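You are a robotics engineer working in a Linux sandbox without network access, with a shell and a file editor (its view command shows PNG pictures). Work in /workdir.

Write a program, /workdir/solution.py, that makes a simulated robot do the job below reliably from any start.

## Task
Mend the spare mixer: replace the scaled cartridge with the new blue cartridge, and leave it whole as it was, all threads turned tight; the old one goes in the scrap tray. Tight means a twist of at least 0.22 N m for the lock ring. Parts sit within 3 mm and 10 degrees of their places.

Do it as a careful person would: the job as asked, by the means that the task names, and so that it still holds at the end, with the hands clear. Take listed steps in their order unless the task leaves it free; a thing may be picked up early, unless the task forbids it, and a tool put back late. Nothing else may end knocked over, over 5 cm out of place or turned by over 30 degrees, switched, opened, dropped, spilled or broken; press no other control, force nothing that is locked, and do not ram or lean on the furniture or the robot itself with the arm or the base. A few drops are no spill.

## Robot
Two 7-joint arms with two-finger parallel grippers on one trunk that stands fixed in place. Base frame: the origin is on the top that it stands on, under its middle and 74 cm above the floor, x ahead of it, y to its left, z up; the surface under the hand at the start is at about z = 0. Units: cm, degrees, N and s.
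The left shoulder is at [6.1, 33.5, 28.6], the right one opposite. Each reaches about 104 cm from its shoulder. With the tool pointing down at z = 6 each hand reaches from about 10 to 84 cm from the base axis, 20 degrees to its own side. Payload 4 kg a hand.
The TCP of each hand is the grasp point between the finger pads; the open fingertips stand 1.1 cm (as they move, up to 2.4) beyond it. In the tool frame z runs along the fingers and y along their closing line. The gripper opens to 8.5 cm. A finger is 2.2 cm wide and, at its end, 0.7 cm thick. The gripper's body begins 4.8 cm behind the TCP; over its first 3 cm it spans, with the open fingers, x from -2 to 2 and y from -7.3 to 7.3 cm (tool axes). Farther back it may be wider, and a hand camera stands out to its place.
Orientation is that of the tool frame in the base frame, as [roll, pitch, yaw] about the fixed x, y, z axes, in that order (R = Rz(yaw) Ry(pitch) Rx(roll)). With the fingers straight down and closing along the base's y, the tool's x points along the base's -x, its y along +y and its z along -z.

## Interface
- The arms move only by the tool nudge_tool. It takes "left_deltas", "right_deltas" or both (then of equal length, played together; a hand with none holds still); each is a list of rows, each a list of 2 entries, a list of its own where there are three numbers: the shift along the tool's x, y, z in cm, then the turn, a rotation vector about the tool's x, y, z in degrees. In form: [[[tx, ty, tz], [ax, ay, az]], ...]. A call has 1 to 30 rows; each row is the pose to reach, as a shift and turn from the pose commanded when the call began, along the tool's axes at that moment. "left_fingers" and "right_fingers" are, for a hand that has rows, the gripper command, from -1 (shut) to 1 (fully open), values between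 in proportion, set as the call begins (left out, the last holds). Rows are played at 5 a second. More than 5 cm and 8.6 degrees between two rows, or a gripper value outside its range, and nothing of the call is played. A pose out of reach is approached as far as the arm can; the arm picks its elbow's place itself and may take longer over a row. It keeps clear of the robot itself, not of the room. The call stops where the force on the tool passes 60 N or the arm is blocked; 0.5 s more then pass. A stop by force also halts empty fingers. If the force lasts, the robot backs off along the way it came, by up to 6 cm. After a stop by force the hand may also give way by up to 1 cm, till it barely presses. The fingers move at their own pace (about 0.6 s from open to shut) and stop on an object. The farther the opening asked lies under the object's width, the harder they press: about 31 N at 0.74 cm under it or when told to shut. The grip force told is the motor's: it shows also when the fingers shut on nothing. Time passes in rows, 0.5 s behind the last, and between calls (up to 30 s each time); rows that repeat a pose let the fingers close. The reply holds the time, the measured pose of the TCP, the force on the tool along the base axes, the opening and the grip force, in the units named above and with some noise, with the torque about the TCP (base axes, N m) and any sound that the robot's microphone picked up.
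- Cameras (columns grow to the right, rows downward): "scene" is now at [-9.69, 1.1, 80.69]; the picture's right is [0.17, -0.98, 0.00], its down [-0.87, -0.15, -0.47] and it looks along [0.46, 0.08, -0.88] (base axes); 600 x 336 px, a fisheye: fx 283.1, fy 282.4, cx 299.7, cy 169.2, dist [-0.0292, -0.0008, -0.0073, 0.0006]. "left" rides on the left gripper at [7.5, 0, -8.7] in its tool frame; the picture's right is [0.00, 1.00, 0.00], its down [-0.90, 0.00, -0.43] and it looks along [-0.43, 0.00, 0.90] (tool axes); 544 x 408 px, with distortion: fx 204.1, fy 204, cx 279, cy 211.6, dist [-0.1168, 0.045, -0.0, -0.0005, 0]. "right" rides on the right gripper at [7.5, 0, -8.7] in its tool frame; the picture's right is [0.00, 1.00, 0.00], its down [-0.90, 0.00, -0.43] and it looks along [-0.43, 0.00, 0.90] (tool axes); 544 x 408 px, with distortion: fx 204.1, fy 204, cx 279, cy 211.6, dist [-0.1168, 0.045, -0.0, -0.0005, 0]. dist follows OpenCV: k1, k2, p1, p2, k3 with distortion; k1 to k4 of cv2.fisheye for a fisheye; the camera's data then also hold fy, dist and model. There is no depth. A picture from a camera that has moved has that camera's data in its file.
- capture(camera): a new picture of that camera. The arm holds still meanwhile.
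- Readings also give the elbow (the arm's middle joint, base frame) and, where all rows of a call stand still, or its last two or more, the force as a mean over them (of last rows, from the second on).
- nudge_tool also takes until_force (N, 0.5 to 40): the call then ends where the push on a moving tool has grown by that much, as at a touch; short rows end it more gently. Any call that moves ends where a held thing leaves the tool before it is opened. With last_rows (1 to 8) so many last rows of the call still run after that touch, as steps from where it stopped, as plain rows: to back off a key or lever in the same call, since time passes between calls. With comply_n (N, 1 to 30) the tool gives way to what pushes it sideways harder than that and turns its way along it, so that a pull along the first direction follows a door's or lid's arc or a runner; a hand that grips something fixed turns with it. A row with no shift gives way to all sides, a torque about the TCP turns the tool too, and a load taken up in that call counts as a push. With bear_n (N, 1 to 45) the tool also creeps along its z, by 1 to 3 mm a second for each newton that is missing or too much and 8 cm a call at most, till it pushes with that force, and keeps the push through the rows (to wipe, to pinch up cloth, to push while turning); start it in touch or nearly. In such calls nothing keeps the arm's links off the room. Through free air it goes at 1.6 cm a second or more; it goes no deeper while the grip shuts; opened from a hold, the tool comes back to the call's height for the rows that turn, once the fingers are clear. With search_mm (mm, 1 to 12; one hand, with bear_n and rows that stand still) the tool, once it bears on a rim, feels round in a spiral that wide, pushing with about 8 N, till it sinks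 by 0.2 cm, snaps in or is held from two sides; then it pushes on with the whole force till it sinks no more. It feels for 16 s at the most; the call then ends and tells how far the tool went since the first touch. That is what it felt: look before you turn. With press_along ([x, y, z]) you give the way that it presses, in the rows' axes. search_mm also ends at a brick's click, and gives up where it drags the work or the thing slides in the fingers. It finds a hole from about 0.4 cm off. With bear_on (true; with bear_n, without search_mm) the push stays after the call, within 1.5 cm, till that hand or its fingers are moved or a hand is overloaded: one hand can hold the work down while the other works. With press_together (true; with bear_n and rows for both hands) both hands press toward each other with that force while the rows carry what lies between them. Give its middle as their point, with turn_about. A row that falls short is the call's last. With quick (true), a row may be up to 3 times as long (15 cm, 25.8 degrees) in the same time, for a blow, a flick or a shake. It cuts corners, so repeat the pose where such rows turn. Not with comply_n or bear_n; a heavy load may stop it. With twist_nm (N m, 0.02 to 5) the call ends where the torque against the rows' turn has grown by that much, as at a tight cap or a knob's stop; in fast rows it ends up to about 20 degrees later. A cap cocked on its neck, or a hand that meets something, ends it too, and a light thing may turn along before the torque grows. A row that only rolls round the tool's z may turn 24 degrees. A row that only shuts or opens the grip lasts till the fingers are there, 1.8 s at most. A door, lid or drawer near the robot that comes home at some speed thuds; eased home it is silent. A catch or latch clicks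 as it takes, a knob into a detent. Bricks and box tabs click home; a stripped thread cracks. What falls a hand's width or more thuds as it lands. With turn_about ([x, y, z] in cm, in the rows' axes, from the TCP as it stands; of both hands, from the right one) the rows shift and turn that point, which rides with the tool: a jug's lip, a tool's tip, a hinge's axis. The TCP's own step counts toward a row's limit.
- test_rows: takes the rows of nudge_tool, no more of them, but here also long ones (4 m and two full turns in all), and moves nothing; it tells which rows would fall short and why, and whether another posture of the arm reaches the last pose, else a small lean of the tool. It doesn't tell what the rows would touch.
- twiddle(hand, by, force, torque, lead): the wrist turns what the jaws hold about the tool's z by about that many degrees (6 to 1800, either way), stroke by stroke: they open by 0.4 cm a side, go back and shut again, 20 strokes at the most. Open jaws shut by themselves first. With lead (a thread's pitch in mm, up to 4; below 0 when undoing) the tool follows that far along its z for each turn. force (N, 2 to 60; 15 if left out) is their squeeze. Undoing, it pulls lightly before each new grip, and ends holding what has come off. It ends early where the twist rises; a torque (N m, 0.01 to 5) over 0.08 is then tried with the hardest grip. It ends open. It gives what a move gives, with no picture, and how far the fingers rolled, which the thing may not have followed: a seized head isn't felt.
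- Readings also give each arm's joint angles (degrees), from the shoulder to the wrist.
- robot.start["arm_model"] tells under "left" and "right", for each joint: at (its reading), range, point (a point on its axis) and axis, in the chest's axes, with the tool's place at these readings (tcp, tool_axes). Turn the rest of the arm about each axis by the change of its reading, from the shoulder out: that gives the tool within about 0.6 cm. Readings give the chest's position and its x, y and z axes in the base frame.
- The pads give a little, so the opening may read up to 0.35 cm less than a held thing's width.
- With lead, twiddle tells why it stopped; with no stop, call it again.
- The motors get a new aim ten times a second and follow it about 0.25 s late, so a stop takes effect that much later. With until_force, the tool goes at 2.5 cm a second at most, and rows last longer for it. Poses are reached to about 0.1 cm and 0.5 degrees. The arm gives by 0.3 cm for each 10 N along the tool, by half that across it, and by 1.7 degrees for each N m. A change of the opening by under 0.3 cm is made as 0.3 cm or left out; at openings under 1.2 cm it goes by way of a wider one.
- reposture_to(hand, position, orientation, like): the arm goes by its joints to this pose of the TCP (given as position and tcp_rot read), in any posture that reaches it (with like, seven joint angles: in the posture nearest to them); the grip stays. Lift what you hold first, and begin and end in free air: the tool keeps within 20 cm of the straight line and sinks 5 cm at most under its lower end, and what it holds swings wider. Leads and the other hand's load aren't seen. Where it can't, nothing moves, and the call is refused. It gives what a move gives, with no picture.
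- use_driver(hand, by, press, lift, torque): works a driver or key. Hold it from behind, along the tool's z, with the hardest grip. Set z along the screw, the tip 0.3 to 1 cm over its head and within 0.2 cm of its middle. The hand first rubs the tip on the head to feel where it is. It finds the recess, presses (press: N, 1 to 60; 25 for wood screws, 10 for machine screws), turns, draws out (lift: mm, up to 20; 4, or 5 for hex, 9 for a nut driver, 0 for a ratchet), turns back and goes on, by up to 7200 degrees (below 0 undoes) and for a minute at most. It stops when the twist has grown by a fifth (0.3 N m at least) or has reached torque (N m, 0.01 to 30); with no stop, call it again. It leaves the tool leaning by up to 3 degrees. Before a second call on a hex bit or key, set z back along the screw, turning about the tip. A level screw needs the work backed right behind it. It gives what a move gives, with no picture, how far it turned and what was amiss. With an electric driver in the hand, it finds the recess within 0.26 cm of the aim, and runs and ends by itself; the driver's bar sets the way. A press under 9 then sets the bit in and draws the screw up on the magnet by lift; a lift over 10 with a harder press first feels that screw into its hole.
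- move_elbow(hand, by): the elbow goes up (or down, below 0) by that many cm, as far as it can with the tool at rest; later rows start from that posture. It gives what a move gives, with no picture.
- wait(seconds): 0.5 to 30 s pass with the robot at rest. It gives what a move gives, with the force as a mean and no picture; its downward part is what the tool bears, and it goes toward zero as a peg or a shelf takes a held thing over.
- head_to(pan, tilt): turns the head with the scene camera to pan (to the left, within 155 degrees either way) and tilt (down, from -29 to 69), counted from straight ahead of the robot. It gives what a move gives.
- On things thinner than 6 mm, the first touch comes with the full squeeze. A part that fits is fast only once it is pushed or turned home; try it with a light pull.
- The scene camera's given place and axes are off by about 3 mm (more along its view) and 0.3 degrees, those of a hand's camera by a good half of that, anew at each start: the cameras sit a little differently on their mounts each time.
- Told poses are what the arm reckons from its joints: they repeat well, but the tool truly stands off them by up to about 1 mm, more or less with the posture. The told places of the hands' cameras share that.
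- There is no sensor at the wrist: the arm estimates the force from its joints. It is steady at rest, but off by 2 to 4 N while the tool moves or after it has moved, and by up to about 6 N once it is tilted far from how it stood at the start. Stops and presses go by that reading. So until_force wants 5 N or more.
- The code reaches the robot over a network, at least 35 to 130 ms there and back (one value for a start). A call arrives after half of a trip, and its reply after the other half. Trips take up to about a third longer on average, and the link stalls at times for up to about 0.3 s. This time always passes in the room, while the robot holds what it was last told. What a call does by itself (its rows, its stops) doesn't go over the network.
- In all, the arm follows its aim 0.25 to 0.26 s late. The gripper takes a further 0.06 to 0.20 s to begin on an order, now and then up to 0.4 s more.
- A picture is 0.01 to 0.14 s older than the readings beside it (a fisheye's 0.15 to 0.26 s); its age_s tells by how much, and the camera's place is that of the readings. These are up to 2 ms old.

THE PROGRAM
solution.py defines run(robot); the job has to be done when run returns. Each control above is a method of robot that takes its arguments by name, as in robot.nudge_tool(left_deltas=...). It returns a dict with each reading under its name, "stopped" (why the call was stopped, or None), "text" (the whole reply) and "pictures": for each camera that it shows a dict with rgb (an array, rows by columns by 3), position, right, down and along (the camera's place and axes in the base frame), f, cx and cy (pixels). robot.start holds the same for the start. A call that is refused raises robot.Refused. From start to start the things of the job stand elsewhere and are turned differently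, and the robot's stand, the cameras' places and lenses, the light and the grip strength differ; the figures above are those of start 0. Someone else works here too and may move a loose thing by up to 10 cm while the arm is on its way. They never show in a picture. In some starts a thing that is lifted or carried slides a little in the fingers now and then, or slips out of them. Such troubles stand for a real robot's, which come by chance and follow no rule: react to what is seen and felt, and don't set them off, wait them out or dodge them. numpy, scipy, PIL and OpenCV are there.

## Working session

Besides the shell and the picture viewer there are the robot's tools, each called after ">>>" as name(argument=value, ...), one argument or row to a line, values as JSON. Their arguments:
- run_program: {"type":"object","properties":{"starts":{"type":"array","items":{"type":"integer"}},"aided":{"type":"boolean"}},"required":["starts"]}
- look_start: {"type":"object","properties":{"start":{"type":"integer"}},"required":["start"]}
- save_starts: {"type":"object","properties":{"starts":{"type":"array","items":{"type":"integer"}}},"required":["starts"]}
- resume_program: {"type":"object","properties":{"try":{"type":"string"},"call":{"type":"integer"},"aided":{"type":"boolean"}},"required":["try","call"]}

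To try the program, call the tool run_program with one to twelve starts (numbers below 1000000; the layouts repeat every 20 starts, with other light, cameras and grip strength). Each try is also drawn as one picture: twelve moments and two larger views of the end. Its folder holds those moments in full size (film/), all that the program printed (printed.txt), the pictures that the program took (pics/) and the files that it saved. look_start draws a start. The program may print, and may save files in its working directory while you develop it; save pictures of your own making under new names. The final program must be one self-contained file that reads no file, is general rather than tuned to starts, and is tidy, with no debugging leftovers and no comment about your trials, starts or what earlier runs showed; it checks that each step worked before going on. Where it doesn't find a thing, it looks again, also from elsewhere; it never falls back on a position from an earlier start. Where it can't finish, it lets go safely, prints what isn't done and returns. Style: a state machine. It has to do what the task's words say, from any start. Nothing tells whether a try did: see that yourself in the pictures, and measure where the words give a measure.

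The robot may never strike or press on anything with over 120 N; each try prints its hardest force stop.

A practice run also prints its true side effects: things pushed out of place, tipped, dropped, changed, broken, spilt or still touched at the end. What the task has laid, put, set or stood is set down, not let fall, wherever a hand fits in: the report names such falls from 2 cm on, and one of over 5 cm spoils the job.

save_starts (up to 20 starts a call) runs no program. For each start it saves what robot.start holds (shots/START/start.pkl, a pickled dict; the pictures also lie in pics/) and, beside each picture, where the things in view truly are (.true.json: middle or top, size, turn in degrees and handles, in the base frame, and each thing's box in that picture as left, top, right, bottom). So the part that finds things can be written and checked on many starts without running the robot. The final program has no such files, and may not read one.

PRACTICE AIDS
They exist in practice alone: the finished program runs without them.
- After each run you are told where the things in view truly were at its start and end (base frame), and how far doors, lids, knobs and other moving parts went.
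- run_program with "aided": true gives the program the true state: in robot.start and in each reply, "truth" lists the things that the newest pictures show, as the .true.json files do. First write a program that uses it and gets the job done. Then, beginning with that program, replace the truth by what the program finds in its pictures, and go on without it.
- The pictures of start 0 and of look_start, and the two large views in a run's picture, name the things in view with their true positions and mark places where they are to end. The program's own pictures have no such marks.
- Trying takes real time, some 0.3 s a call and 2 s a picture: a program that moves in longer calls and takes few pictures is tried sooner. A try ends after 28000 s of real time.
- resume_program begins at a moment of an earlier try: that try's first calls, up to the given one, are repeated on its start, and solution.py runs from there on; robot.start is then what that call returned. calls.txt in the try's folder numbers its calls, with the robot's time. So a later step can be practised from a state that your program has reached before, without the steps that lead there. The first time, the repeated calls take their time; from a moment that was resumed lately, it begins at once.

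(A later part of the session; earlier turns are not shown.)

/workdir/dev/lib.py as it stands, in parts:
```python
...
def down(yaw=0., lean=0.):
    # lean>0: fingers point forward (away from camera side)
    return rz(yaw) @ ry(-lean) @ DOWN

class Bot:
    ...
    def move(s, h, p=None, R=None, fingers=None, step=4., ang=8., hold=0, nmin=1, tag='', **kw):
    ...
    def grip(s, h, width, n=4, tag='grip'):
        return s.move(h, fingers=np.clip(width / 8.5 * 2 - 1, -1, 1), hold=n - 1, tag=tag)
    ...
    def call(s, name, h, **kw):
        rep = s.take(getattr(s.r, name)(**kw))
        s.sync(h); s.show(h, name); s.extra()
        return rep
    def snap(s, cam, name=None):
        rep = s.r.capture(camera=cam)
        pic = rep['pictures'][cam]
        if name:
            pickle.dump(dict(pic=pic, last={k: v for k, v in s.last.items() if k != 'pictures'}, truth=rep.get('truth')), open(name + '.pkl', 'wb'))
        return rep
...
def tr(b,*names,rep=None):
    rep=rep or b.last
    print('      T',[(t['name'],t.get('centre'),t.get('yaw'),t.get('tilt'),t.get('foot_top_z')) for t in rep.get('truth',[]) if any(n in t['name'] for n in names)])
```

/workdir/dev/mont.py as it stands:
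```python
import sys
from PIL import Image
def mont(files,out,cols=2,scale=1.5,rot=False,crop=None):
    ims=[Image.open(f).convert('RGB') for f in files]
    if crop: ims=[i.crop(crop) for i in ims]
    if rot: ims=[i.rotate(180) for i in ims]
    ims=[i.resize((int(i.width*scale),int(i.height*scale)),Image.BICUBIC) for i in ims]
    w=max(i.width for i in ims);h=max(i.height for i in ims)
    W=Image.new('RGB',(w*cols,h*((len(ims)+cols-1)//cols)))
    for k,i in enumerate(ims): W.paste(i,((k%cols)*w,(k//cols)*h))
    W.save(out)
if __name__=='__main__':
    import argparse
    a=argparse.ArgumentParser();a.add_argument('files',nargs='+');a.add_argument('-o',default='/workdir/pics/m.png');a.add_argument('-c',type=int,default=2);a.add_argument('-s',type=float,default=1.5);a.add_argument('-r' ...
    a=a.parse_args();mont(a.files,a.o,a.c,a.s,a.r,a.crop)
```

```bash
cd /workdir; R=runs/004_start0; cut -c1-180 $R/printed.txt | head -30; python3 dev/mont.py $R/pics/0[0-9][1-9]_left.png $R/pics/0[1-9]0_left.png -c 3 -s 1.4 --crop 130,100,460,330; ls $R/pics/*.png
```

```text
move t 22.6 left [18.96, -12.12, 25.91] [-179.8, 0.0, -89.9] F [1.3, -0.1, 0.3] T [-0.15, 0.35, -0.05] op 3.4 g 30.6 J7 7.5 
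move t 24.4 left [19.1, -12.03, 4.98] [-179.8, -0.1, -90.0] F [0.7, 0.2, -0.6] T [0.05, 0.15, -0.14] op 3.4 g 30.8 J7 2.5 
move t 26.4 left [19.1, -12.05, 3.62] [-179.9, 0.0, -90.0] F [2.1, 1.1, 2.0] T [0.03, 0.32, 0.14] op 3.4 g 30.4 J7 2.1 stopped in row 7 (left hand): the force on the tool changed b
    >> stopped in row 7 (left hand): the force on the tool changed by as much as was asked; the commanded pose now lies on the row's line, as far along as the tool got
      T [('mixer handle', [19.1, -8.7, 2.5], -90.0, 0, [1.0, 4.0])]
grip t 28.0 left [19.1, -12.05, 3.62] [-179.9, 0.0, -90.0] F [1.9, 0.4, 1.4] T [0.04, 0.29, 0.14] op 5.52 g 0.2 J7 2.1 
      T [('mixer handle', [19.1, -8.7, 2.5], -90.0, 0, [1.0, 4.0])]
move t 29.2 left [19.01, -11.98, 12.01] [-179.9, -0.1, -89.9] F [1.4, 0.4, -0.9] T [-0.04, 0.24, -0.11] op 5.52 g 0.1 J7 4.5 
      T [('mixer handle', [19.1, -8.7, 2.5], -90.0, 0, [1.0, 4.0])]
move t 30.8 left [18.89, -11.97, 26.06] [-179.9, -0.1, -89.9] F [-0.1, -0.2, -0.5] T [0.0, 0.09, 0.0] op 5.52 g 0.0 J7 8.0 
move t 32.1 left [30.1, -1.46, 24.04] [-180.0, -0.2, -89.9] F [1.5, -0.1, 1.3] T [-0.21, 0.16, -0.11] op 5.52 g 0.0 J7 28.4 
move t 33.8 left [30.06, -1.51, 16.3] [-179.9, -0.1, -89.9] F [1.8, -0.5, 2.7] T [0.1, 0.29, 0.05] op 7.72 g 0.0 J7 25.8 
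grip t 35.9 left [30.08, -1.5, 16.29] [-179.9, -0.1, -89.9] F [1.4, 0.6, 2.7] T [-0.18, 0.27, -0.04] op 5.52 g 30.9 J7 25.7 
      T [('dome cover', [30.1, -1.5, 15.3], -90.0, 0, [13.8, 16.7]), ('spare mixer', [30.1, 3.4, 8.1], -90.0, 0, [1.0, 15.2])]
move t 37.3 left [30.1, -1.52, 16.5] [-179.8, -0.1, -89.9] F [1.2, 1.1, -0.5] T [-0.22, 0.11, -0.06] op 5.52 g 31.0 J7 25.8 
    >> heard: pop
      T [('dome cover', [30.1, -1.5, 15.5], -90.0, 0, [14.0, 17.0]), ('spare mixer', [30.1, 3.4, 8.1], -90.0, 0, [1.0, 15.2])]
move t 38.4 left [30.11, -1.5, 16.67] [-179.8, -0.1, -89.9] F [0.5, 2.3, 0.9] T [-0.31, -0.02, 0.01] op 5.52 g 30.2 J7 25.8 
      T [('dome cover', [30.1, -1.5, 15.7], -90.0, 0, [14.2, 17.1]), ('spare mixer', [30.1, 3.4, 8.1], -90.0, 0, [1.0, 15.2])]
move t 39.6 left [30.12, -1.52, 16.39] [-179.9, -0.1, -89.9] F [2.4, 1.2, 3.0] T [-0.14, 0.35, 0.0] op 5.52 g 30.5 J7 25.7 
move t 41.1 left [30.08, -1.51, 16.39] [-179.9, -0.1, -74.9] F [1.0, 0.6, 5.0] T [0.03, 0.16, -0.07] op 5.52 g 30.8 J7 12.7 
      T [('dome cover', [30.1, -1.5, 15.4], -75.0, 0, [13.9, 16.8]), ('spare mixer', [30.1, 3.4, 8.1], -90.0, 0, [1.0, 15.2])]
move t 42.5 left [30.12, -1.54, 16.39] [-179.9, -0.1, -59.9] F [-0.6, -0.2, 4.6] T [0.09, 0.02, -0.02] op 5.52 g 30.2 J7 -0.4 
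      T [('dome cover', [30.1, -1.5, 15.4], -60.0, 0, [13.9, 16.8]), ('spare mixer', [30.1, 3.4, 8.1], -90.0, 0, [1.0, 15.2])]
move t 43.9 left [30.09, -1.47, 16.39] [-179.9, -0.1, -45.1] F [2.2, 0.5, 4.5] T [0.03, 0.36, 0.1] op 5.52 g 30.8 J7 -13.3 
      T [('dome cover', [30.1, -1.5, 15.4], -45.0, 0, [13.9, 16.8]), ('spare mixer', [30.1, 3.4, 8.1], -90.0, 0, [1.0, 15.2])]
move t 45.2 left [30.09, -1.49, 16.39] [-179.9, -0.1, -29.8] F [0.5, 1.1, 3.3] T [-0.25, -0.06, 0.0] op 5.52 g 30.6 J7 -26.8 
      T [('dome cover', [30.1, -1.5, 15.4], -30.0, 0, [13.9, 16.8]), ('spare mixer', [30.1, 3.4, 8.1], -90.0, 0, [1.0, 15.2])]
move t 46.6 left [30.1, -1.48, 16.39] [-179.9, -0.1, -14.8] F [1.7, -0.6, 2.7] T [0.14, 0.26, -0.04] op 5.52 g 30.9 J7 -39.9 
      T [('dome cover', [30.1, -1.5, 15.4], -15.0, 0, [13.9, 16.8]), ('spare mixer', [30.1, 3.4, 8.1], -90.0, 0, [1.0, 15.2])]
runs/004_start0/pics/028_left.png
runs/004_start0/pics/031_left.png
runs/004_start0/pics/034_left.png
runs/004_start0/pics/036_left.png
runs/004_start0/pics/056_left.pngTraceback (most recent call last):
  File "/workdir/dev/mont.py", line 15, in <module>
    a=a.parse_args();mont(a.files,a.o,a.c,a.s,a.r,a.crop)
                     ~~~~^^^^^^^^^^^^^^^^^^^^^^^^^^^^^^^^
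  File "/workdir/dev/mont.py", line 4, in mont
    ims=[Image.open(f).convert('RGB') for f in files]
         ~~~~~~~~~~^^^
    fp = builtins.open(filename, "rb")
FileNotFoundError: [Errno 2] No such file or directory: 'runs/004_start0/pics/0[1-9]0_left.png'
```

View /workdir/pics/m.png

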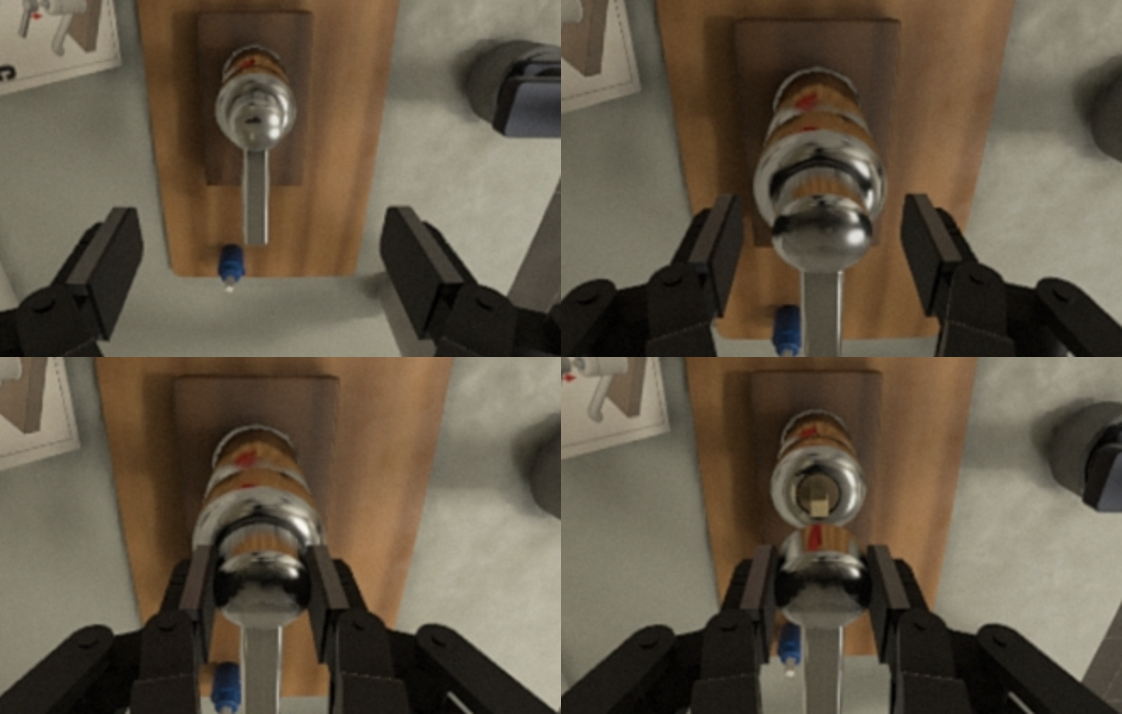

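```bash
cd /workdir; cat > dev/e4.py <<'EOF'
def run(robot):
    b = Bot(robot)
    h='left'
    c=np.array([30.1,-1.5])
    b.move(h,[*c,23],step=1)
    b.snap(h,'a')
    b.move(h,[19,8,24],down(90))
    b.move(h,[19,8,5])
    b.move(h,[19,8,3],step=0.3,until_force=6); tr(b,'dome')
    b.grip(h,7.5); tr(b,'dome')
    b.move(h,[19,8,10]); r=b.snap(h,'b'); tr(b,'dome',rep=r)
    b.move(h,[19,8,24])
    b.move(h,[*c,21]); r=b.snap(h,'c'); print(r['truth'])
    b.move(h,[*c,16.3],fingers=0.6,step=2,hold=1); b.snap(h,'d')
    b.grip(h,0); b.snap(h); tr(b,'ring','spare')
    for k in range(12):
        b.move(h,R=down(90+5*(k+1)),hold=3); tr(b,'ring','spare')
    b.call('twiddle',h,hand=h,by=-360,force=30,lead=-1.5); tr(b,'ring','spare')
    b.call('twiddle',h,hand=h,by=-360,force=30,lead=-1.5); tr(b,'ring','spare')
    b.snap(h)
EOF
cat dev/lib.py dev/e4.py > solution.py; sed -n 25,32p runs/004_start0/calls.txt; cat > dev/m.sh <<'EOF'
#!/bin/bash
# usage: m.sh rundir cam [mont args]
R=$1; C=$2; shift; shift
rm -f /workdir/pics/m.png
python3 /workdir/dev/mont.py $(ls /workdir/runs/$R*/pics/*_$C.png | grep -v /000_) "$@"
EOF
chmod +x dev/m.sh
```

```text
25 32.2 s capture
26 33.8 s nudge_tool
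27 33.9 s capture
28 35.9 s nudge_tool
29 35.9 s capture
30 37.3 s nudge_tool
31 38.4 s nudge_tool
32 39.6 s nudge_tool
```

>>> resume_program(
  try="004_start0",
  call=31,
  aided=true,
)

```text
start 0: the program ran to its end; ended at 139 s after 30 calls; force stops 0; side effects: none; picture: runs/005_start0/film.png
truly, at the start (base frame, cm): blue cartridge middle [33.1, 24.2, 4.4], turned 158.0 degrees; dome cover middle [30.1, -1.5, 15.3], turned -90.0 degrees; mixer handle middle [30.1, 1.9, 18.5], turned -90.0 degrees; mixer scrap top [34.6, -19.5, 1.4], turned -90.0 degrees; mixer leaflet middle [54.4, -22.8, 13.3], turned -90.0 degrees; scrap tray middle [34.6, -19.5, 2.3], turned -90.0 degrees; spare mixer middle [30.1, 3.4, 8.1], turned -90.0 degrees; mixer parts board middle [28.6, 1.0, 0.5], turned -90.0 degrees
truly, at the end (base frame, cm): blue cartridge middle [33.0, 24.2, 4.4], turned 158.0 degrees; lock ring middle [30.1, -1.5, 15.3], turned -31.0 degrees; dome cover middle [19.0, 8.0, 2.5], turned -90.0 degrees; mixer handle middle [19.1, -8.7, 2.5], turned -90.0 degrees; scaled cartridge middle [30.1, -1.6, 15.2], turned -90.0 degrees; mixer scrap top [34.6, -19.5, 1.4], turned -90.0 degrees; spare mixer middle [30.1, 3.3, 8.1], turned -90.0 degrees; mixer parts board middle [28.6, 1.0, 0.5], turned -90.0 degrees; scrap tray middle [34.6, -19.5, 2.3], turned -90.0 degrees; mixer leaflet middle [54.4, -22.8, 13.3], turned -90.0 degrees
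 4.88 g 30.7 J7 3.4 
      T [('lock ring', [30.1, -1.5, 15.0], -65.0, 0, [14.1, 15.8]), ('spare mixer', [30.1, 3.4, 8.1], -90.0, 0, [1.0, 15.2])]
move t 63.1 left [30.14, -1.5, 16.3] [-180.0, 0.0, -60.4] F [1.0, -0.3, 2.8] T [0.09, 0.0, -0.02] op 4.88 g 29.9 J7 -0.8 
      T [('lock ring', [30.1, -1.5, 15.0], -60.0, 0, [14.1, 15.8]), ('spare mixer', [30.1, 3.4, 8.1], -90.0, 0, [1.0, 15.2])]
move t 64.5 left [30.15, -1.5, 16.3] [180.0, 0.0, -55.2] F [0.6, 0.0, 1.8] T [-0.17, 0.39, 0.07] op 4.88 g 31.2 J7 -5.4 
      T [('lock ring', [30.1, -1.5, 15.0], -55.0, 0, [14.1, 15.8]), ('spare mixer', [30.1, 3.4, 8.1], -90.0, 0, [1.0, 15.2])]
move t 65.8 left [30.15, -1.49, 16.3] [-180.0, 0.0, -50.3] F [3.8, 1.3, 2.9] T [-0.36, 0.26, 0.01] op 4.88 g 30.8 J7 -9.7 
      T [('lock ring', [30.1, -1.5, 15.0], -50.0, 0, [14.1, 15.8]), ('spare mixer', [30.1, 3.4, 8.1], -90.0, 0, [1.0, 15.2])]
move t 67.2 left [30.15, -1.49, 16.3] [-179.9, -0.1, -45.3] F [3.8, -0.5, -0.2] T [-0.21, 0.21, -0.06] op 4.88 g 30.9 J7 -14.1 
      T [('lock ring', [30.1, -1.5, 15.0], -45.0, 0, [14.1, 15.8]), ('spare mixer', [30.1, 3.4, 8.1], -90.0, 0, [1.0, 15.2])]
move t 68.6 left [30.14, -1.49, 16.3] [-179.9, -0.1, -40.2] F [4.2, 1.7, 2.9] T [0.03, 0.17, -0.11] op 4.88 g 30.2 J7 -18.5 
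      T [('lock ring', [30.1, -1.5, 15.0], -40.0, 0, [14.1, 15.8]), ('spare mixer', [30.1, 3.4, 8.1], -90.0, 0, [1.0, 15.2])]
move t 70.0 left [30.15, -1.48, 16.3] [-179.9, -0.1, -35.2] F [3.6, 0.5, 1.0] T [-0.13, 0.24, -0.02] op 4.88 g 30.4 J7 -22.9 
      T [('lock ring', [30.1, -1.5, 15.0], -35.0, 0, [14.1, 15.8]), ('spare mixer', [30.1, 3.4, 8.1], -90.0, 0, [1.0, 15.2])]
move t 71.3 left [30.15, -1.48, 16.3] [-180.0, -0.1, -30.3] F [2.9, 0.3, -0.2] T [-0.16, 0.02, -0.02] op 4.88 g 30.6 J7 -27.1 
      T [('lock ring', [30.1, -1.5, 15.0], -30.0, 0, [14.1, 15.8]), ('spare mixer', [30.1, 3.4, 8.1], -90.0, 0, [1.0, 15.2])]
twiddle t 100.0 left [30.08, -1.46, 16.46] [179.6, -0.3, 149.8] F [0.8, 0.6, 1.4] T [-0.03, 0.08, -0.06] op 7.32 g 0.1 J7 -171.9 
    >> fingers rolled: -360.0 | strokes: 3
      T [('lock ring', [30.1, -1.5, 15.1], -30.0, 0, [14.3, 16.0]), ('spare mixer', [30.1, 3.3, 8.1], -90.0, 0, [1.0, 15.2])]
twiddle t 138.6 left [30.16, -1.48, 16.63] [-179.7, -0.2, 149.9] F [1.1, 0.9, 0.7] T [-0.16, 0.02, -0.16] op 7.32 g 0.0 J7 -169.4 
    >> fingers rolled: -360.0 | strokes: 3
      T [('lock ring', [30.1, -1.5, 15.3], -31.0, 0, [14.4, 16.1]), ('spare mixer', [30.1, 3.3, 8.1], -90.0, 0, [1.0, 15.2])]
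```

```bash
cd /workdir; R=runs/005_start0; cut -c1-180 $R/printed.txt | head -26; grep -o "{'name': 'lock ring[^}]*}" $R/printed.txt; dev/m.sh 005 left -c 3 -s 2 --crop 170,130,400,310
```

```text
move t 40.4 left [30.04, -1.49, 23.01] [-179.9, -0.1, -89.9] F [0.8, -1.5, 1.3] T [0.21, 0.07, -0.09] op 5.52 g 30.5 J7 27.7 
move t 42.0 left [18.98, 8.04, 24.02] [-179.9, 0.0, -89.9] F [1.1, -1.4, 0.3] T [0.35, 0.17, 0.0] op 5.52 g 30.7 J7 26.5 
move t 43.6 left [18.98, 8.1, 5.06] [-179.9, -0.1, -89.8] F [0.5, 2.9, 1.6] T [-0.45, 0.05, 0.11] op 5.52 g 30.0 J7 9.0 
move t 45.6 left [18.97, 8.04, 3.48] [-179.9, 0.0, -89.9] F [0.1, 1.9, 4.4] T [-0.24, 0.12, 0.08] op 5.52 g 30.1 J7 7.8 stopped in row 7 (left hand): the force on the tool changed 
    >> stopped in row 7 (left hand): the force on the tool changed by as much as was asked; the commanded pose now lies on the row's line, as far along as the tool got
      T [('dome cover', [19.0, 8.0, 2.5], -90.0, 0, [1.0, 3.9])]
grip t 47.4 left [18.97, 8.04, 3.47] [-179.9, 0.0, -89.9] F [0.4, 1.6, 3.7] T [-0.24, 0.13, 0.09] op 7.52 g 0.0 J7 7.8 
      T [('dome cover', [19.0, 8.0, 2.5], -90.0, 0, [1.0, 3.9])]
move t 48.4 left [18.96, 7.99, 9.94] [-179.8, -0.2, -89.9] F [2.6, 0.8, 0.6] T [-0.02, 0.29, -0.18] op 7.52 g 0.1 J7 13.6 
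      T [('dome cover', [19.0, 8.0, 2.5], -90.0, 0, [1.0, 3.9])]
move t 49.8 left [19.0, 8.02, 24.05] [-179.8, -0.2, -89.9] F [0.7, 0.8, 1.1] T [-0.29, 0.11, -0.21] op 7.52 g 0.1 J7 26.5 
move t 51.4 left [30.09, -1.56, 20.95] [180.0, 0.0, -89.9] F [0.8, 0.0, 0.7] T [-0.04, 0.34, -0.1] op 7.52 g 0.1 J7 26.3 
[{'name': 'blue cartridge', 'centre': [33.1, 24.2, 4.4], 'size': [3.8, 3.5, 6.8], 'yaw': 158.0, 'tilt': 0, 'foot_top_z': [1.0, 7.8]}, {'name': 'lock ring', 'centre': [30.1, -1.5, 1
move t 52.8 left [30.12, -1.51, 16.27] [180.0, 0.0, -89.9] F [0.5, -1.1, 2.4] T [0.11, 0.14, 0.07] op 6.8 g 0.0 J7 24.6 
grip t 54.6 left [30.12, -1.51, 16.29] [-179.9, 0.0, -89.9] F [0.9, -1.3, 1.9] T [0.19, 0.17, 0.01] op 4.88 g 31.0 J7 24.6 
      T [('lock ring', [30.1, -1.5, 14.9], -90.0, 0, [14.1, 15.8]), ('spare mixer', [30.1, 3.4, 8.1], -90.0, 0, [1.0, 15.2])]
move t 56.2 left [30.12, -1.51, 16.29] [-179.9, 0.0, -85.3] F [-0.4, 0.3, 2.5] T [-0.16, 0.13, 0.05] op 4.88 g 30.1 J7 20.7 
      T [('lock ring', [30.1, -1.5, 15.0], -85.0, 0, [14.1, 15.8]), ('spare mixer', [30.1, 3.4, 8.1], -90.0, 0, [1.0, 15.2])]
move t 57.6 left [30.13, -1.51, 16.29] [180.0, 0.0, -80.3] F [1.2, 0.3, 2.9] T [-0.03, 0.03, -0.05] op 4.88 g 30.9 J7 16.3 
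      T [('lock ring', [30.1, -1.5, 15.0], -80.0, 0, [14.1, 15.8]), ('spare mixer', [30.1, 3.4, 8.1], -90.0, 0, [1.0, 15.2])]
move t 59.0 left [30.13, -1.5, 16.29] [-179.9, 0.0, -75.1] F [1.5, -0.8, 2.2] T [0.03, 0.16, 0.26] op 4.88 g 31.1 J7 11.9 
      T [('lock ring', [30.1, -1.5, 15.0], -75.0, 0, [14.1, 15.8]), ('spare mixer', [30.1, 3.4, 8.1], -90.0, 0, [1.0, 15.2])]
move t 60.3 left [30.13, -1.5, 16.3] [-179.9, 0.0, -70.4] F [1.9, -0.1, -0.2] T [-0.16, 0.17, 0.17] op 4.88 g 31.0 J7 7.7 
      T [('lock ring', [30.1, -1.5, 15.0], -70.0, 0, [14.1, 15.8]), ('spare mixer', [30.1, 3.4, 8.1], -90.0, 0, [1.0, 15.2])]
move t 61.7 left [30.14, -1.5, 16.3] [180.0, 0.0, -65.3] F [0.9, 0.0, 3.8] T [0.01, 0.19, 0.05] op 4.88 g 30.7 J7 3.4 
      T [('lock ring', [30.1, -1.5, 15.0], -65.0, 0, [14.1, 15.8]), ('spare mixer', [30.1, 3.4, 8.1], -90.0, 0, [1.0, 15.2])]
{'name': 'lock ring', 'centre': [30.1, -1.5, 14.9], 'size': [4.9, 4.9, 1.7], 'yaw': -90.0, 'tilt': 0, 'foot_top_z': [14.1, 15.8]}
```

View /workdir/pics/m.png

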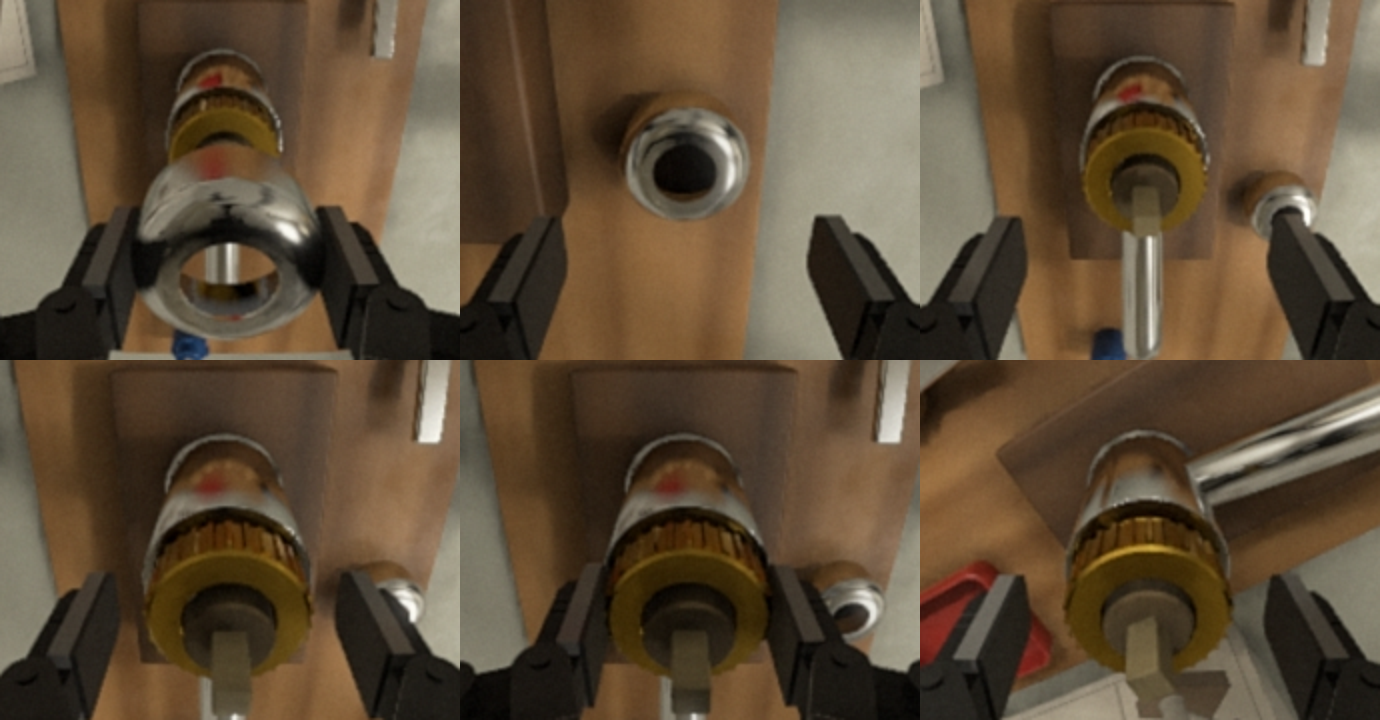

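```bash
cd /workdir; cat > dev/e5.py <<'EOF'
def run(robot):
    b = Bot(robot)
    h='left'
    c=np.array([30.1,-1.5])
    b.move(h,[*c,16.63],down(165))
    b.move(h,[*c,16.63],down(90))
    for k in range(10):
        r=b.call('twiddle',h,hand=h,by=-90,force=30,lead=-1.5); tr(b,'ring','spare')
        if r['left_grip_force']>5: break
    print(r['text'])
    b.snap(h)
    p=b.cmd[h][0]
    b.move(h,p+[0,0,1],step=0.3,until_force=8); tr(b,'ring','spare')
    b.move(h,[*c,23],step=1); tr(b,'ring','spare')
    b.move(h,[*c,23],down(165))
    b.move(h,[*c,23],down(90))
    b.snap(h,'a')
    b.move(h,[19,-2+2,24],down(90))
    b.move(h,[19,0,5])
    b.move(h,[19,0,2.8],step=0.3,until_force=6); tr(b,'ring')
    b.grip(h,7.); tr(b,'ring')
    b.move(h,[19,0,10]); r=b.snap(h,'b'); tr(b,'ring',rep=r)
    b.move(h,[19,0,24])
    b.move(h,[*c,21]); r=b.snap(h,'c')
    b.move(h,[*c,18],fingers=0.6,step=2,hold=1); b.snap(h,'d')
EOF
cat dev/lib.py dev/e5.py > solution.py; tail -3 runs/005_start0/calls.txt
```

```text
59 100.0 s twiddle
60 138.6 s twiddle
61 138.7 s capture
```

>>> resume_program(
  try="005_start0",
  call=60,
  aided=true,
)

```text
start 0: the program ran to its end; ended at 325 s after 29 calls; force stops 0; side effects: none; picture: runs/006_start0/film.png
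truly, at the start (base frame, cm): blue cartridge middle [33.1, 24.2, 4.4], turned 158.0 degrees; dome cover middle [30.1, -1.5, 15.3], turned -90.0 degrees; mixer handle middle [30.1, 1.9, 18.5], turned -90.0 degrees; mixer scrap top [34.6, -19.5, 1.4], turned -90.0 degrees; mixer leaflet middle [54.4, -22.8, 13.3], turned -90.0 degrees; scrap tray middle [34.6, -19.5, 2.3], turned -90.0 degrees; spare mixer middle [30.1, 3.4, 8.1], turned -90.0 degrees; mixer parts board middle [28.6, 1.0, 0.5], turned -90.0 degrees
truly, at the end (base frame, cm): blue cartridge middle [33.0, 24.2, 4.4], turned 158.0 degrees; lock ring middle [30.1, -1.5, 15.4], turned 151.0 degrees; dome cover middle [19.0, 8.0, 2.5], turned -90.0 degrees; mixer handle middle [19.1, -8.7, 2.5], turned -90.0 degrees; scaled cartridge middle [30.1, -1.7, 15.2], turned -90.0 degrees; mixer scrap top [34.6, -19.5, 1.4], turned -90.0 degrees; spare mixer middle [30.1, 3.3, 8.1], turned -90.0 degrees; mixer parts board middle [28.6, 1.0, 0.5], turned -90.0 degrees; scrap tray middle [34.6, -19.5, 2.3], turned -90.0 degrees; mixer leaflet middle [54.4, -22.8, 13.3], turned -90.0 degrees
5.8, 33.4, 61.6, 105.8, -34.1, 60.7, -170.5]
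left_elbow: [4.49, 9.41, 63.4]
right_position: [35.99, -32.0, 32.99]
right_tcp_rot: [180.0, 0.0, -180.0]
right_wrist_force: [2.6, 0.0, 1.3]
right_mean force: [2.64, 0.13, 1.36]
right_ft_torque: [0.01, 0.35, 0.02]
right_opening: 8.52
right_grip_force: 0.0
right_joint angles: [-78.0, 4.7, -83.2, 101.7, 4.7, 77.7, 173.9]
right_elbow: [5.49, -35.99, 70.61]
chest position: [-0.01, -0.02, 28.59]
chest axes: [[1.0, 0.0, 0.0], [0.0, 1.0, 0.0], [0.0, 0.0, 1.0]]
head pan, tilt: [9.9, 62.2]
fingers rolled: -90.0
strokes: 2
move t 303.3 left [29.97, -1.4, 18.05] [-179.6, 0.7, 149.6] F [1.7, 0.2, 0.2] T [-0.13, 0.33, -0.17] op 7.24 g 0.0 J7 -166.6 
      T [('lock ring', [30.1, -1.5, 15.4], 151.0, 0, [14.5, 16.2]), ('spare mixer', [30.1, 3.3, 8.1], -90.0, 0, [1.0, 15.2])]
move t 304.9 left [30.09, -1.48, 22.94] [-179.6, 0.8, 149.6] F [1.7, 1.4, -1.4] T [-0.29, 0.26, -0.15] op 7.24 g 0.0 J7 -165.6 
      T [('lock ring', [30.1, -1.5, 15.4], 151.0, 0, [14.5, 16.2]), ('spare mixer', [30.1, 3.3, 8.1], -90.0, 0, [1.0, 15.2])]
move t 309.7 left [30.09, -1.47, 22.99] [179.9, 0.2, -14.9] F [0.5, -0.8, 3.2] T [0.0, 0.14, -0.03] op 7.2 g 0.1 J7 -26.0 
move t 312.2 left [30.07, -1.45, 23.07] [179.8, 0.1, -89.8] F [3.0, 1.9, 1.2] T [-0.31, 0.53, -0.03] op 7.24 g 0.0 J7 41.9 
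move t 313.5 left [18.98, 0.03, 23.99] [-180.0, 0.0, -89.8] F [1.3, 0.6, 1.3] T [0.04, 0.16, 0.01] op 7.24 g 0.0 J7 25.2 
move t 315.0 left [18.9, 0.08, 4.98] [179.8, 0.2, -89.9] F [0.7, 0.9, 3.4] T [-0.2, 0.22, 0.07] op 7.24 g 0.0 J7 34.1 
move t 317.2 left [18.88, 0.03, 2.81] [179.8, 0.1, -89.8] F [1.0, -1.1, 3.3] T [0.13, 0.23, 0.11] op 7.2 g 0.1 J7 34.9 
      T [('lock ring', [30.1, -1.5, 15.4], 151.0, 0, [14.5, 16.2])]
grip t 318.6 left [18.87, 0.03, 2.8] [179.8, 0.1, -89.9] F [1.0, -1.1, 3.4] T [0.14, 0.24, 0.11] op 6.92 g 0.0 J7 34.9 
      T [('lock ring', [30.1, -1.5, 15.4], 151.0, 0, [14.5, 16.2])]
move t 319.6 left [18.92, 0.02, 10.09] [179.8, -0.1, -89.8] F [1.8, 0.3, 0.7] T [-0.16, 0.24, -0.05] op 6.92 g 0.0 J7 32.3 
      T [('lock ring', [30.1, -1.5, 15.4], 151.0, 0, [14.5, 16.2])]
move t 321.0 left [18.96, 0.07, 23.99] [179.9, 0.0, -89.9] F [0.2, 1.3, 0.0] T [-0.27, 0.13, -0.14] op 6.92 g 0.1 J7 25.4 
move t 322.9 left [29.97, -1.45, 20.98] [179.8, 0.1, -89.8] F [-0.1, -0.1, 0.6] T [-0.05, -0.04, -0.02] op 6.92 g 0.1 J7 43.2 
move t 324.9 left [30.07, -1.45, 17.98] [179.8, 0.1, -89.8] F [2.3, -0.5, 2.5] T [-0.17, 0.26, -0.05] op 6.92 g 0.1 J7 44.2
```

```bash
cd /workdir; R=runs/006_start0; cut -c1-150 $R/printed.txt | head -34 | grep -v 'fingers rolled: -90.0 | strokes: 1$'; dev/m.sh 006 left -c 3 -s 2 --crop 170,130,400,310
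```

```text
move t 143.4 left [30.16, -1.5, 16.69] [-179.8, 0.0, -15.0] F [0.2, 1.1, -1.2] T [-0.26, 0.03, -0.08] op 7.32 g 0.1 J7 -30.7 
move t 145.9 left [30.12, -1.56, 16.65] [-179.9, 0.1, -90.2] F [0.9, -0.7, 1.5] T [0.08, 0.21, -0.09] op 7.32 g 0.0 J7 35.2 
twiddle t 153.4 left [30.15, -1.48, 16.7] [-179.8, 0.0, 0.2] F [1.2, 0.9, 1.8] T [-0.13, 0.17, -0.03] op 7.28 g 0.2 J7 -49.3 
    >> fingers rolled: -90.0 | strokes: 2
      T [('lock ring', [30.1, -1.5, 15.3], 60.0, 0, [14.5, 16.2]), ('spare mixer', [30.1, 3.3, 8.1], -90.0, 0, [1.0, 15.2])]
twiddle t 160.9 left [30.08, -1.43, 16.73] [-179.9, 0.0, 90.2] F [1.3, 0.3, -0.3] T [0.02, 0.31, -0.06] op 7.28 g 0.0 J7 -130.7 
    >> fingers rolled: -90.0 | strokes: 2
      T [('lock ring', [30.1, -1.5, 15.3], 149.0, 0, [14.5, 16.2]), ('spare mixer', [30.1, 3.3, 8.1], -90.0, 0, [1.0, 15.2])]
twiddle t 176.0 left [30.13, -1.52, 16.74] [-180.0, 0.1, 120.2] F [0.4, 0.5, 1.4] T [-0.08, 0.05, 0.04] op 7.2 g 0.0 J7 -152.2 
    >> fingers rolled: -90.0 | strokes: 2
      T [('lock ring', [30.1, -1.5, 15.4], -121.0, 0, [14.5, 16.2]), ('spare mixer', [30.1, 3.3, 8.1], -90.0, 0, [1.0, 15.2])]
twiddle t 190.8 left [30.05, -1.48, 16.83] [-179.6, 0.0, 149.8] F [-0.1, 0.2, 1.3] T [-0.09, 0.07, -0.01] op 7.2 g 0.0 J7 -170.0 
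    >> fingers rolled: -90.0 | strokes: 2
      T [('lock ring', [30.1, -1.5, 15.4], -30.0, 0, [14.5, 16.2]), ('spare mixer', [30.1, 3.3, 8.1], -90.0, 0, [1.0, 15.2])]
twiddle t 212.8 left [30.09, -1.43, 16.83] [-179.6, 0.3, 119.8] F [1.5, -1.3, -0.7] T [0.22, 0.27, -0.08] op 7.28 g 0.0 J7 -147.5 
    >> fingers rolled: -90.0 | strokes: 2
      T [('lock ring', [30.1, -1.5, 15.4], 60.0, 0, [14.5, 16.2]), ('spare mixer', [30.1, 3.3, 8.1], -90.0, 0, [1.0, 15.2])]
twiddle t 227.8 left [30.15, -1.46, 16.87] [-179.6, 0.0, 149.8] F [0.0, -0.4, -0.1] T [0.08, 0.01, 0.06] op 7.2 g 0.0 J7 -170.5 
    >> fingers rolled: -90.0 | strokes: 2
      T [('lock ring', [30.1, -1.5, 15.4], 150.0, 0, [14.5, 16.2]), ('spare mixer', [30.1, 3.3, 8.1], -90.0, 0, [1.0, 15.2])]
twiddle t 249.8 left [30.12, -1.41, 16.9] [-179.8, 0.4, 120.1] F [-0.2, -0.3, 0.3] T [-0.03, -0.02, -0.01] op 7.28 g 0.1 J7 -148.6 
    >> fingers rolled: -90.0 | strokes: 2
      T [('lock ring', [30.1, -1.5, 15.4], -120.0, 0, [14.5, 16.2]), ('spare mixer', [30.1, 3.3, 8.1], -90.0, 0, [1.0, 15.2])]
twiddle t 264.7 left [30.08, -1.49, 16.92] [-179.6, 0.2, 149.9] F [-0.5, -0.6, 2.7] T [0.0, -0.1, -0.09] op 7.2 g 0.0 J7 -171.0 
    >> fingers rolled: -90.0 | strokes: 2
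      T [('lock ring', [30.1, -1.5, 15.4], -30.0, 0, [14.5, 16.2]), ('spare mixer', [30.1, 3.3, 8.1], -90.0, 0, [1.0, 15.2])]
twiddle t 287.0 left [30.0, -1.48, 17.0] [-179.8, 0.8, 119.7] F [1.6, -1.3, 2.9] T [0.18, 0.2, 0.0] op 7.28 g 0.1 J7 -148.6 
    >> fingers rolled: -90.0 | strokes: 2
      T [('lock ring', [30.1, -1.5, 15.4], 59.0, 0, [14.5, 16.2]), ('spare mixer', [30.1, 3.3, 8.1], -90.0, 0, [1.0, 15.2])]
twiddle t 301.9 left [30.05, -1.43, 17.07] [-179.6, 0.7, 149.6] F [0.5, 1.1, 1.2] T [-0.2, 0.25, 0.04] op 7.2 g 0.0 J7 -170.5 
    >> fingers rolled: -90.0 | strokes: 2
      T [('lock ring', [30.1, -1.5, 15.4], 151.0, 0, [14.5, 16.2]), ('spare mixer', [30.1, 3.3, 8.1], -90.0, 0, [1.0, 15.2])]
time: 301.9
left_position: [30.05, -1.43, 17.07]
```

```bash
cd /workdir; cat > dev/e6.py <<'EOF'
def run(robot):
    b = Bot(robot)
    h='left'
    c=np.array([30.1,-1.5])
    b.move(h,[*c,16.75],down(90),fingers=0.6,step=2,hold=1)
    b.grip(h,0)
    p=b.cmd[h][0]
    b.move(h,p+[0,0,1],step=0.3,until_force=8); tr(b,'ring','spare')
    b.move(h,[*c,23],step=1); tr(b,'ring','spare')
    b.snap(h,'a')
    b.move(h,[19,0,24],down(90))
    b.move(h,[19,0,5])
    b.move(h,[19,0,2.8],step=0.3,until_force=6); tr(b,'ring')
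    b.grip(h,7.); tr(b,'ring')
    b.move(h,[19,0,10]); r=b.snap(h,'b'); tr(b,'ring',rep=r)
    b.move(h,[19,0,24])
    b.move(h,[*c,21]); r=b.snap(h,'c')
    b.move(h,[*c,18],fingers=0.2,step=2,hold=1); b.snap(h,'d')
    b.grip(h,0); tr(b,'scaled','spare')
    for k in range(4):
        b.move(h,b.cmd[h][0]+[0,0,0.25],hold=2); tr(b,'scaled','spare')
    b.move(h,[*c,25],step=1); tr(b,'scaled','spare'); b.snap(h,'e')
    b.move(h,[34.6,-19.5,25]); b.move(h,[34.6,-19.5,9]); b.move(h,[34.6,-19.5,6],step=0.3,until_force=6); tr(b,'scaled')
    b.grip(h,5.); b.move(h,[34.6,-19.5,13]); b.snap(h,'f'); b.move(h,[34.6,-19.5,25])
    b.move(h,[*c,19]); b.snap(h,'g')
    b.move(h,[30.1,3,17]); b.snap(h,'h')
    b.move(h,[30.1,-1.5,19]); b.move(h,[30.1,-1.5,19],down(180));b.snap(h,'i'); b.move(h,[30.1,-1.5,19],down(270)); b.snap(h,'j')
EOF
cat dev/lib.py dev/e6.py > solution.py; tail -3 runs/006_start0/calls.txt
```

```text
87 323.0 s capture
88 324.9 s nudge_tool
89 325.0 s capture
```

>>> resume_program(
  try="006_start0",
  call=88,
  aided=true,
)

```text
start 0: the program ran to its end; ended at 370 s after 39 calls; force stops 0; side effects: none; picture: runs/007_start0/film.png
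truly, at the start (base frame, cm): blue cartridge middle [33.1, 24.2, 4.4], turned 158.0 degrees; dome cover middle [30.1, -1.5, 15.3], turned -90.0 degrees; mixer handle middle [30.1, 1.9, 18.5], turned -90.0 degrees; mixer scrap top [34.6, -19.5, 1.4], turned -90.0 degrees; mixer leaflet middle [54.4, -22.8, 13.3], turned -90.0 degrees; scrap tray middle [34.6, -19.5, 2.3], turned -90.0 degrees; spare mixer middle [30.1, 3.4, 8.1], turned -90.0 degrees; mixer parts board middle [28.6, 1.0, 0.5], turned -90.0 degrees
truly, at the end (base frame, cm): blue cartridge middle [33.0, 24.2, 4.4], turned 158.0 degrees; lock ring middle [19.0, -0.1, 1.9], turned 151.0 degrees; dome cover middle [19.0, 8.0, 2.5], turned -90.0 degrees; mixer handle middle [19.1, -8.7, 2.5], turned -90.0 degrees; scaled cartridge middle [34.7, -19.7, 4.8], turned -90.0 degrees; mixer scrap top [34.6, -19.5, 1.4], turned -90.0 degrees; spare mixer middle [30.1, 3.3, 8.1], turned -90.0 degrees; mixer parts board middle [28.6, 1.0, 0.5], turned -90.0 degrees; scrap tray middle [34.6, -19.5, 2.3], turned -90.0 degrees; mixer leaflet middle [54.4, -22.8, 13.3], turned -90.0 degrees
, 16.2], -90.0, 0, [12.8, 19.6]), ('spare mixer', [30.1, 3.3, 8.1], -90.0, 0, [1.0, 15.2])]
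move t 350.7 left [30.03, -1.47, 25.07] [179.8, 0.0, -90.1] F [0.9, 0.8, -1.9] T [0.01, 0.23, -0.14] op 2.48 g 31.7 J7 42.5 
      T [('scaled cartridge', [30.0, -1.7, 22.2], -90.0, 0, [18.8, 25.6]), ('spare mixer', [30.1, 3.3, 8.1], -90.0, 0, [1.0, 15.2])]
move t 352.4 left [34.55, -18.86, 24.8] [-179.5, -2.2, -90.6] F [-6.0, 20.0, -3.6] T [-2.15, -0.39, -0.42] op 2.48 g 31.2 J7 37.4 
move t 353.8 left [34.67, -19.48, 9.12] [-179.8, -0.1, -90.1] F [0.7, 0.7, 0.4] T [-0.23, 0.15, -0.11] op 2.48 g 30.8 J7 38.6 
move t 355.7 left [34.63, -19.45, 7.63] [-179.9, 0.0, -90.1] F [3.3, -0.4, 2.8] T [-0.03, 0.49, 0.1] op 2.48 g 30.4 J7 38.8 stopped in row 7 (left hand): the force on the tool changed by as much as was asked; the commanded pose now lies on the row's line, as far along as the tool got
    >> stopped in row 7 (left hand): the force on the tool changed by as much as was asked; the commanded pose now lies on the row's line, as far along as the tool got
      T [('scaled cartridge', [34.6, -19.7, 4.8], -90.0, 0, [1.4, 8.2])]
grip t 357.4 left [34.64, -19.45, 7.63] [-179.8, 0.0, -90.1] F [3.1, -0.2, 2.8] T [-0.03, 0.47, 0.11] op 4.96 g 0.1 J7 38.8 
move t 358.4 left [34.6, -19.47, 13.01] [-179.8, -0.1, -90.1] F [1.0, 0.7, -0.1] T [-0.15, 0.07, -0.1] op 4.96 g 0.0 J7 37.5 
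move t 360.1 left [34.54, -18.51, 21.39] [178.4, 3.2, -89.5] F [1.9, 0.6, 1.8] T [-0.23, 0.43, 0.13] op 4.96 g 0.0 J7 35.8 stopped in row 3 (left hand): the arm was blocked (hand on the other arm); the commanded pose is now the measured one
    >> stops so far: 1 | stopped in row 3 (left hand): the arm was blocked (hand on the other arm); the commanded pose is now the measured one
move t 361.7 left [30.06, -1.48, 19.0] [178.6, 2.9, -89.6] F [1.4, -1.7, 0.0] T [0.32, 0.29, -0.06] op 4.96 g 0.0 J7 42.7 
    >> stops so far: 1
move t 362.8 left [30.06, 2.98, 16.95] [178.4, 3.1, -89.6] F [0.5, 0.6, -0.4] T [-0.03, 0.16, -0.1] op 4.96 g 0.0 J7 46.2 
    >> stops so far: 1
move t 363.9 left [30.06, -1.51, 18.94] [178.5, 3.2, -89.6] F [2.5, 0.6, 1.9] T [-0.1, 0.39, -0.07] op 4.96 g 0.1 J7 42.9 
    >> stops so far: 1
move t 366.9 left [30.06, -1.54, 18.93] [179.9, 0.0, 0.1] F [1.5, -0.3, 1.0] T [-0.08, 0.34, -0.11] op 4.96 g 0.1 J7 -35.6 
    >> stops so far: 1
move t 370.0 left [30.1, -1.52, 18.95] [179.7, 0.1, 89.9] F [-0.3, 0.8, 1.2] T [-0.1, 0.02, 0.03] op 4.96 g 0.1 J7 -110.5 
    >> stops so far: 1
```

```bash
cd /workdir; R=runs/007_start0; cut -c1-150 $R/printed.txt | head -32 | grep -v "^move.*op 7\|^move.*op 6"; dev/m.sh 007 left -c 4 -s 2 --crop 180,120,390,310
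```

```text
grip t 327.7 left [30.06, -1.48, 16.72] [179.8, -0.1, -90.2] F [0.4, 1.1, 0.6] T [-0.22, 0.14, 0.07] op 4.88 g 31.6 J7 44.9 
move t 329.1 left [30.06, -1.53, 17.75] [179.8, -0.1, -90.2] F [1.4, -0.1, -0.1] T [-0.05, 0.27, -0.18] op 4.88 g 30.8 J7 44.4 
      T [('lock ring', [30.1, -1.6, 16.4], 151.0, 0, [15.6, 17.3]), ('spare mixer', [30.1, 3.3, 8.1], -90.0, 0, [1.0, 15.2])]
move t 330.8 left [30.1, -1.55, 22.97] [179.8, -0.1, -90.2] F [3.0, 0.6, 2.1] T [-0.14, 0.51, -0.13] op 4.88 g 30.4 J7 42.5 
      T [('lock ring', [30.1, -1.6, 21.7], 151.0, 0, [20.8, 22.5]), ('spare mixer', [30.1, 3.3, 8.1], -90.0, 0, [1.0, 15.2])]
move t 332.1 left [18.97, 0.08, 23.99] [179.9, -0.1, -90.2] F [3.2, -0.4, -0.2] T [0.08, 0.55, -0.03] op 4.88 g 30.4 J7 26.0 
move t 333.7 left [19.0, 0.05, 5.03] [179.8, -0.1, -90.2] F [1.3, -0.3, 1.1] T [-0.07, 0.19, 0.04] op 4.88 g 30.8 J7 35.6 
move t 335.9 left [19.02, -0.03, 3.19] [179.8, 0.0, -90.2] F [0.2, 0.5, 0.6] T [-0.18, 0.1, 0.13] op 4.88 g 30.9 J7 36.2 stopped in row 8 (left hand):
    >> stopped in row 8 (left hand): the force on the tool changed by as much as was asked; the commanded pose now lies on the row's line, as far alon
      T [('lock ring', [19.0, -0.1, 1.9], 151.0, 0, [1.0, 2.7])]
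grip t 337.5 left [19.02, -0.03, 3.19] [179.8, 0.0, -90.2] F [0.2, 0.6, 0.0] T [-0.16, 0.08, 0.14] op 7.0 g 0.1 J7 36.2 
      T [('lock ring', [19.0, -0.1, 1.9], 151.0, 0, [1.0, 2.7])]
      T [('lock ring', [19.0, -0.1, 1.9], 151.0, 0, [1.0, 2.7])]
move t 342.4 left [30.04, -1.46, 18.02] [179.8, 0.0, -90.1] F [2.0, -0.5, 1.4] T [0.01, 0.39, 0.08] op 5.08 g 0.1 J7 44.2 
grip t 344.3 left [30.04, -1.47, 18.02] [179.8, 0.0, -90.1] F [1.9, -0.6, 1.2] T [0.03, 0.33, 0.06] op 2.48 g 30.6 J7 44.2 
      T [('scaled cartridge', [30.0, -1.6, 15.2], -90.0, 0, [11.8, 18.6]), ('spare mixer', [30.1, 3.3, 8.1], -90.0, 0, [1.0, 15.2])]
move t 345.4 left [30.04, -1.43, 18.27] [179.8, 0.0, -90.1] F [1.1, 0.8, 0.6] T [-0.27, 0.29, -0.08] op 2.48 g 30.9 J7 44.1 
      T [('scaled cartridge', [30.0, -1.6, 15.5], -90.0, 0, [12.1, 18.9]), ('spare mixer', [30.1, 3.3, 8.1], -90.0, 0, [1.0, 15.2])]
move t 346.6 left [30.05, -1.42, 18.5] [179.8, 0.0, -90.1] F [2.1, 1.7, -0.6] T [-0.27, 0.42, -0.13] op 2.48 g 30.7 J7 44.0 
      T [('scaled cartridge', [30.0, -1.6, 15.7], -90.0, 0, [12.3, 19.1]), ('spare mixer', [30.1, 3.3, 8.1], -90.0, 0, [1.0, 15.2])]
move t 347.8 left [30.03, -1.42, 18.78] [179.8, 0.0, -90.1] F [1.3, 0.3, 0.7] T [-0.11, 0.1, -0.18] op 2.48 g 30.8 J7 43.9 
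      T [('scaled cartridge', [30.0, -1.6, 16.0], -90.0, 0, [12.6, 19.4]), ('spare mixer', [30.1, 3.3, 8.1], -90.0, 0, [1.0, 15.2])]
move t 348.9 left [30.05, -1.43, 19.06] [179.8, 0.0, -90.1] F [1.7, 0.8, 0.2] T [-0.17, 0.16, -0.1] op 2.48 g 30.7 J7 43.8 
      T [('scaled cartridge', [30.0, -1.6, 16.2], -90.0, 0, [12.8, 19.6]), ('spare mixer', [30.1, 3.3, 8.1], -90.0, 0, [1.0, 15.2])]
move t 350.7 left [30.03, -1.47, 25.07] [179.8, 0.0, -90.1] F [0.9, 0.8, -1.9] T [0.01, 0.23, -0.14] op 2.48 g 31.7 J7 42.5 
      T [('scaled cartridge', [30.0, -1.7, 22.2], -90.0, 0, [18.8, 25.6]), ('spare mixer', [30.1, 3.3, 8.1], -90.0, 0, [1.0, 15.2])]
move t 352.4 left [34.55, -18.86, 24.8] [-179.5, -2.2, -90.6] F [-6.0, 20.0, -3.6] T [-2.15, -0.39, -0.42] op 2.48 g 31.2 J7 37.4 
move t 353.8 left [34.67, -19.48, 9.12] [-179.8, -0.1, -90.1] F [0.7, 0.7, 0.4] T [-0.23, 0.15, -0.11] op 2.48 g 30.8 J7 38.6 
```

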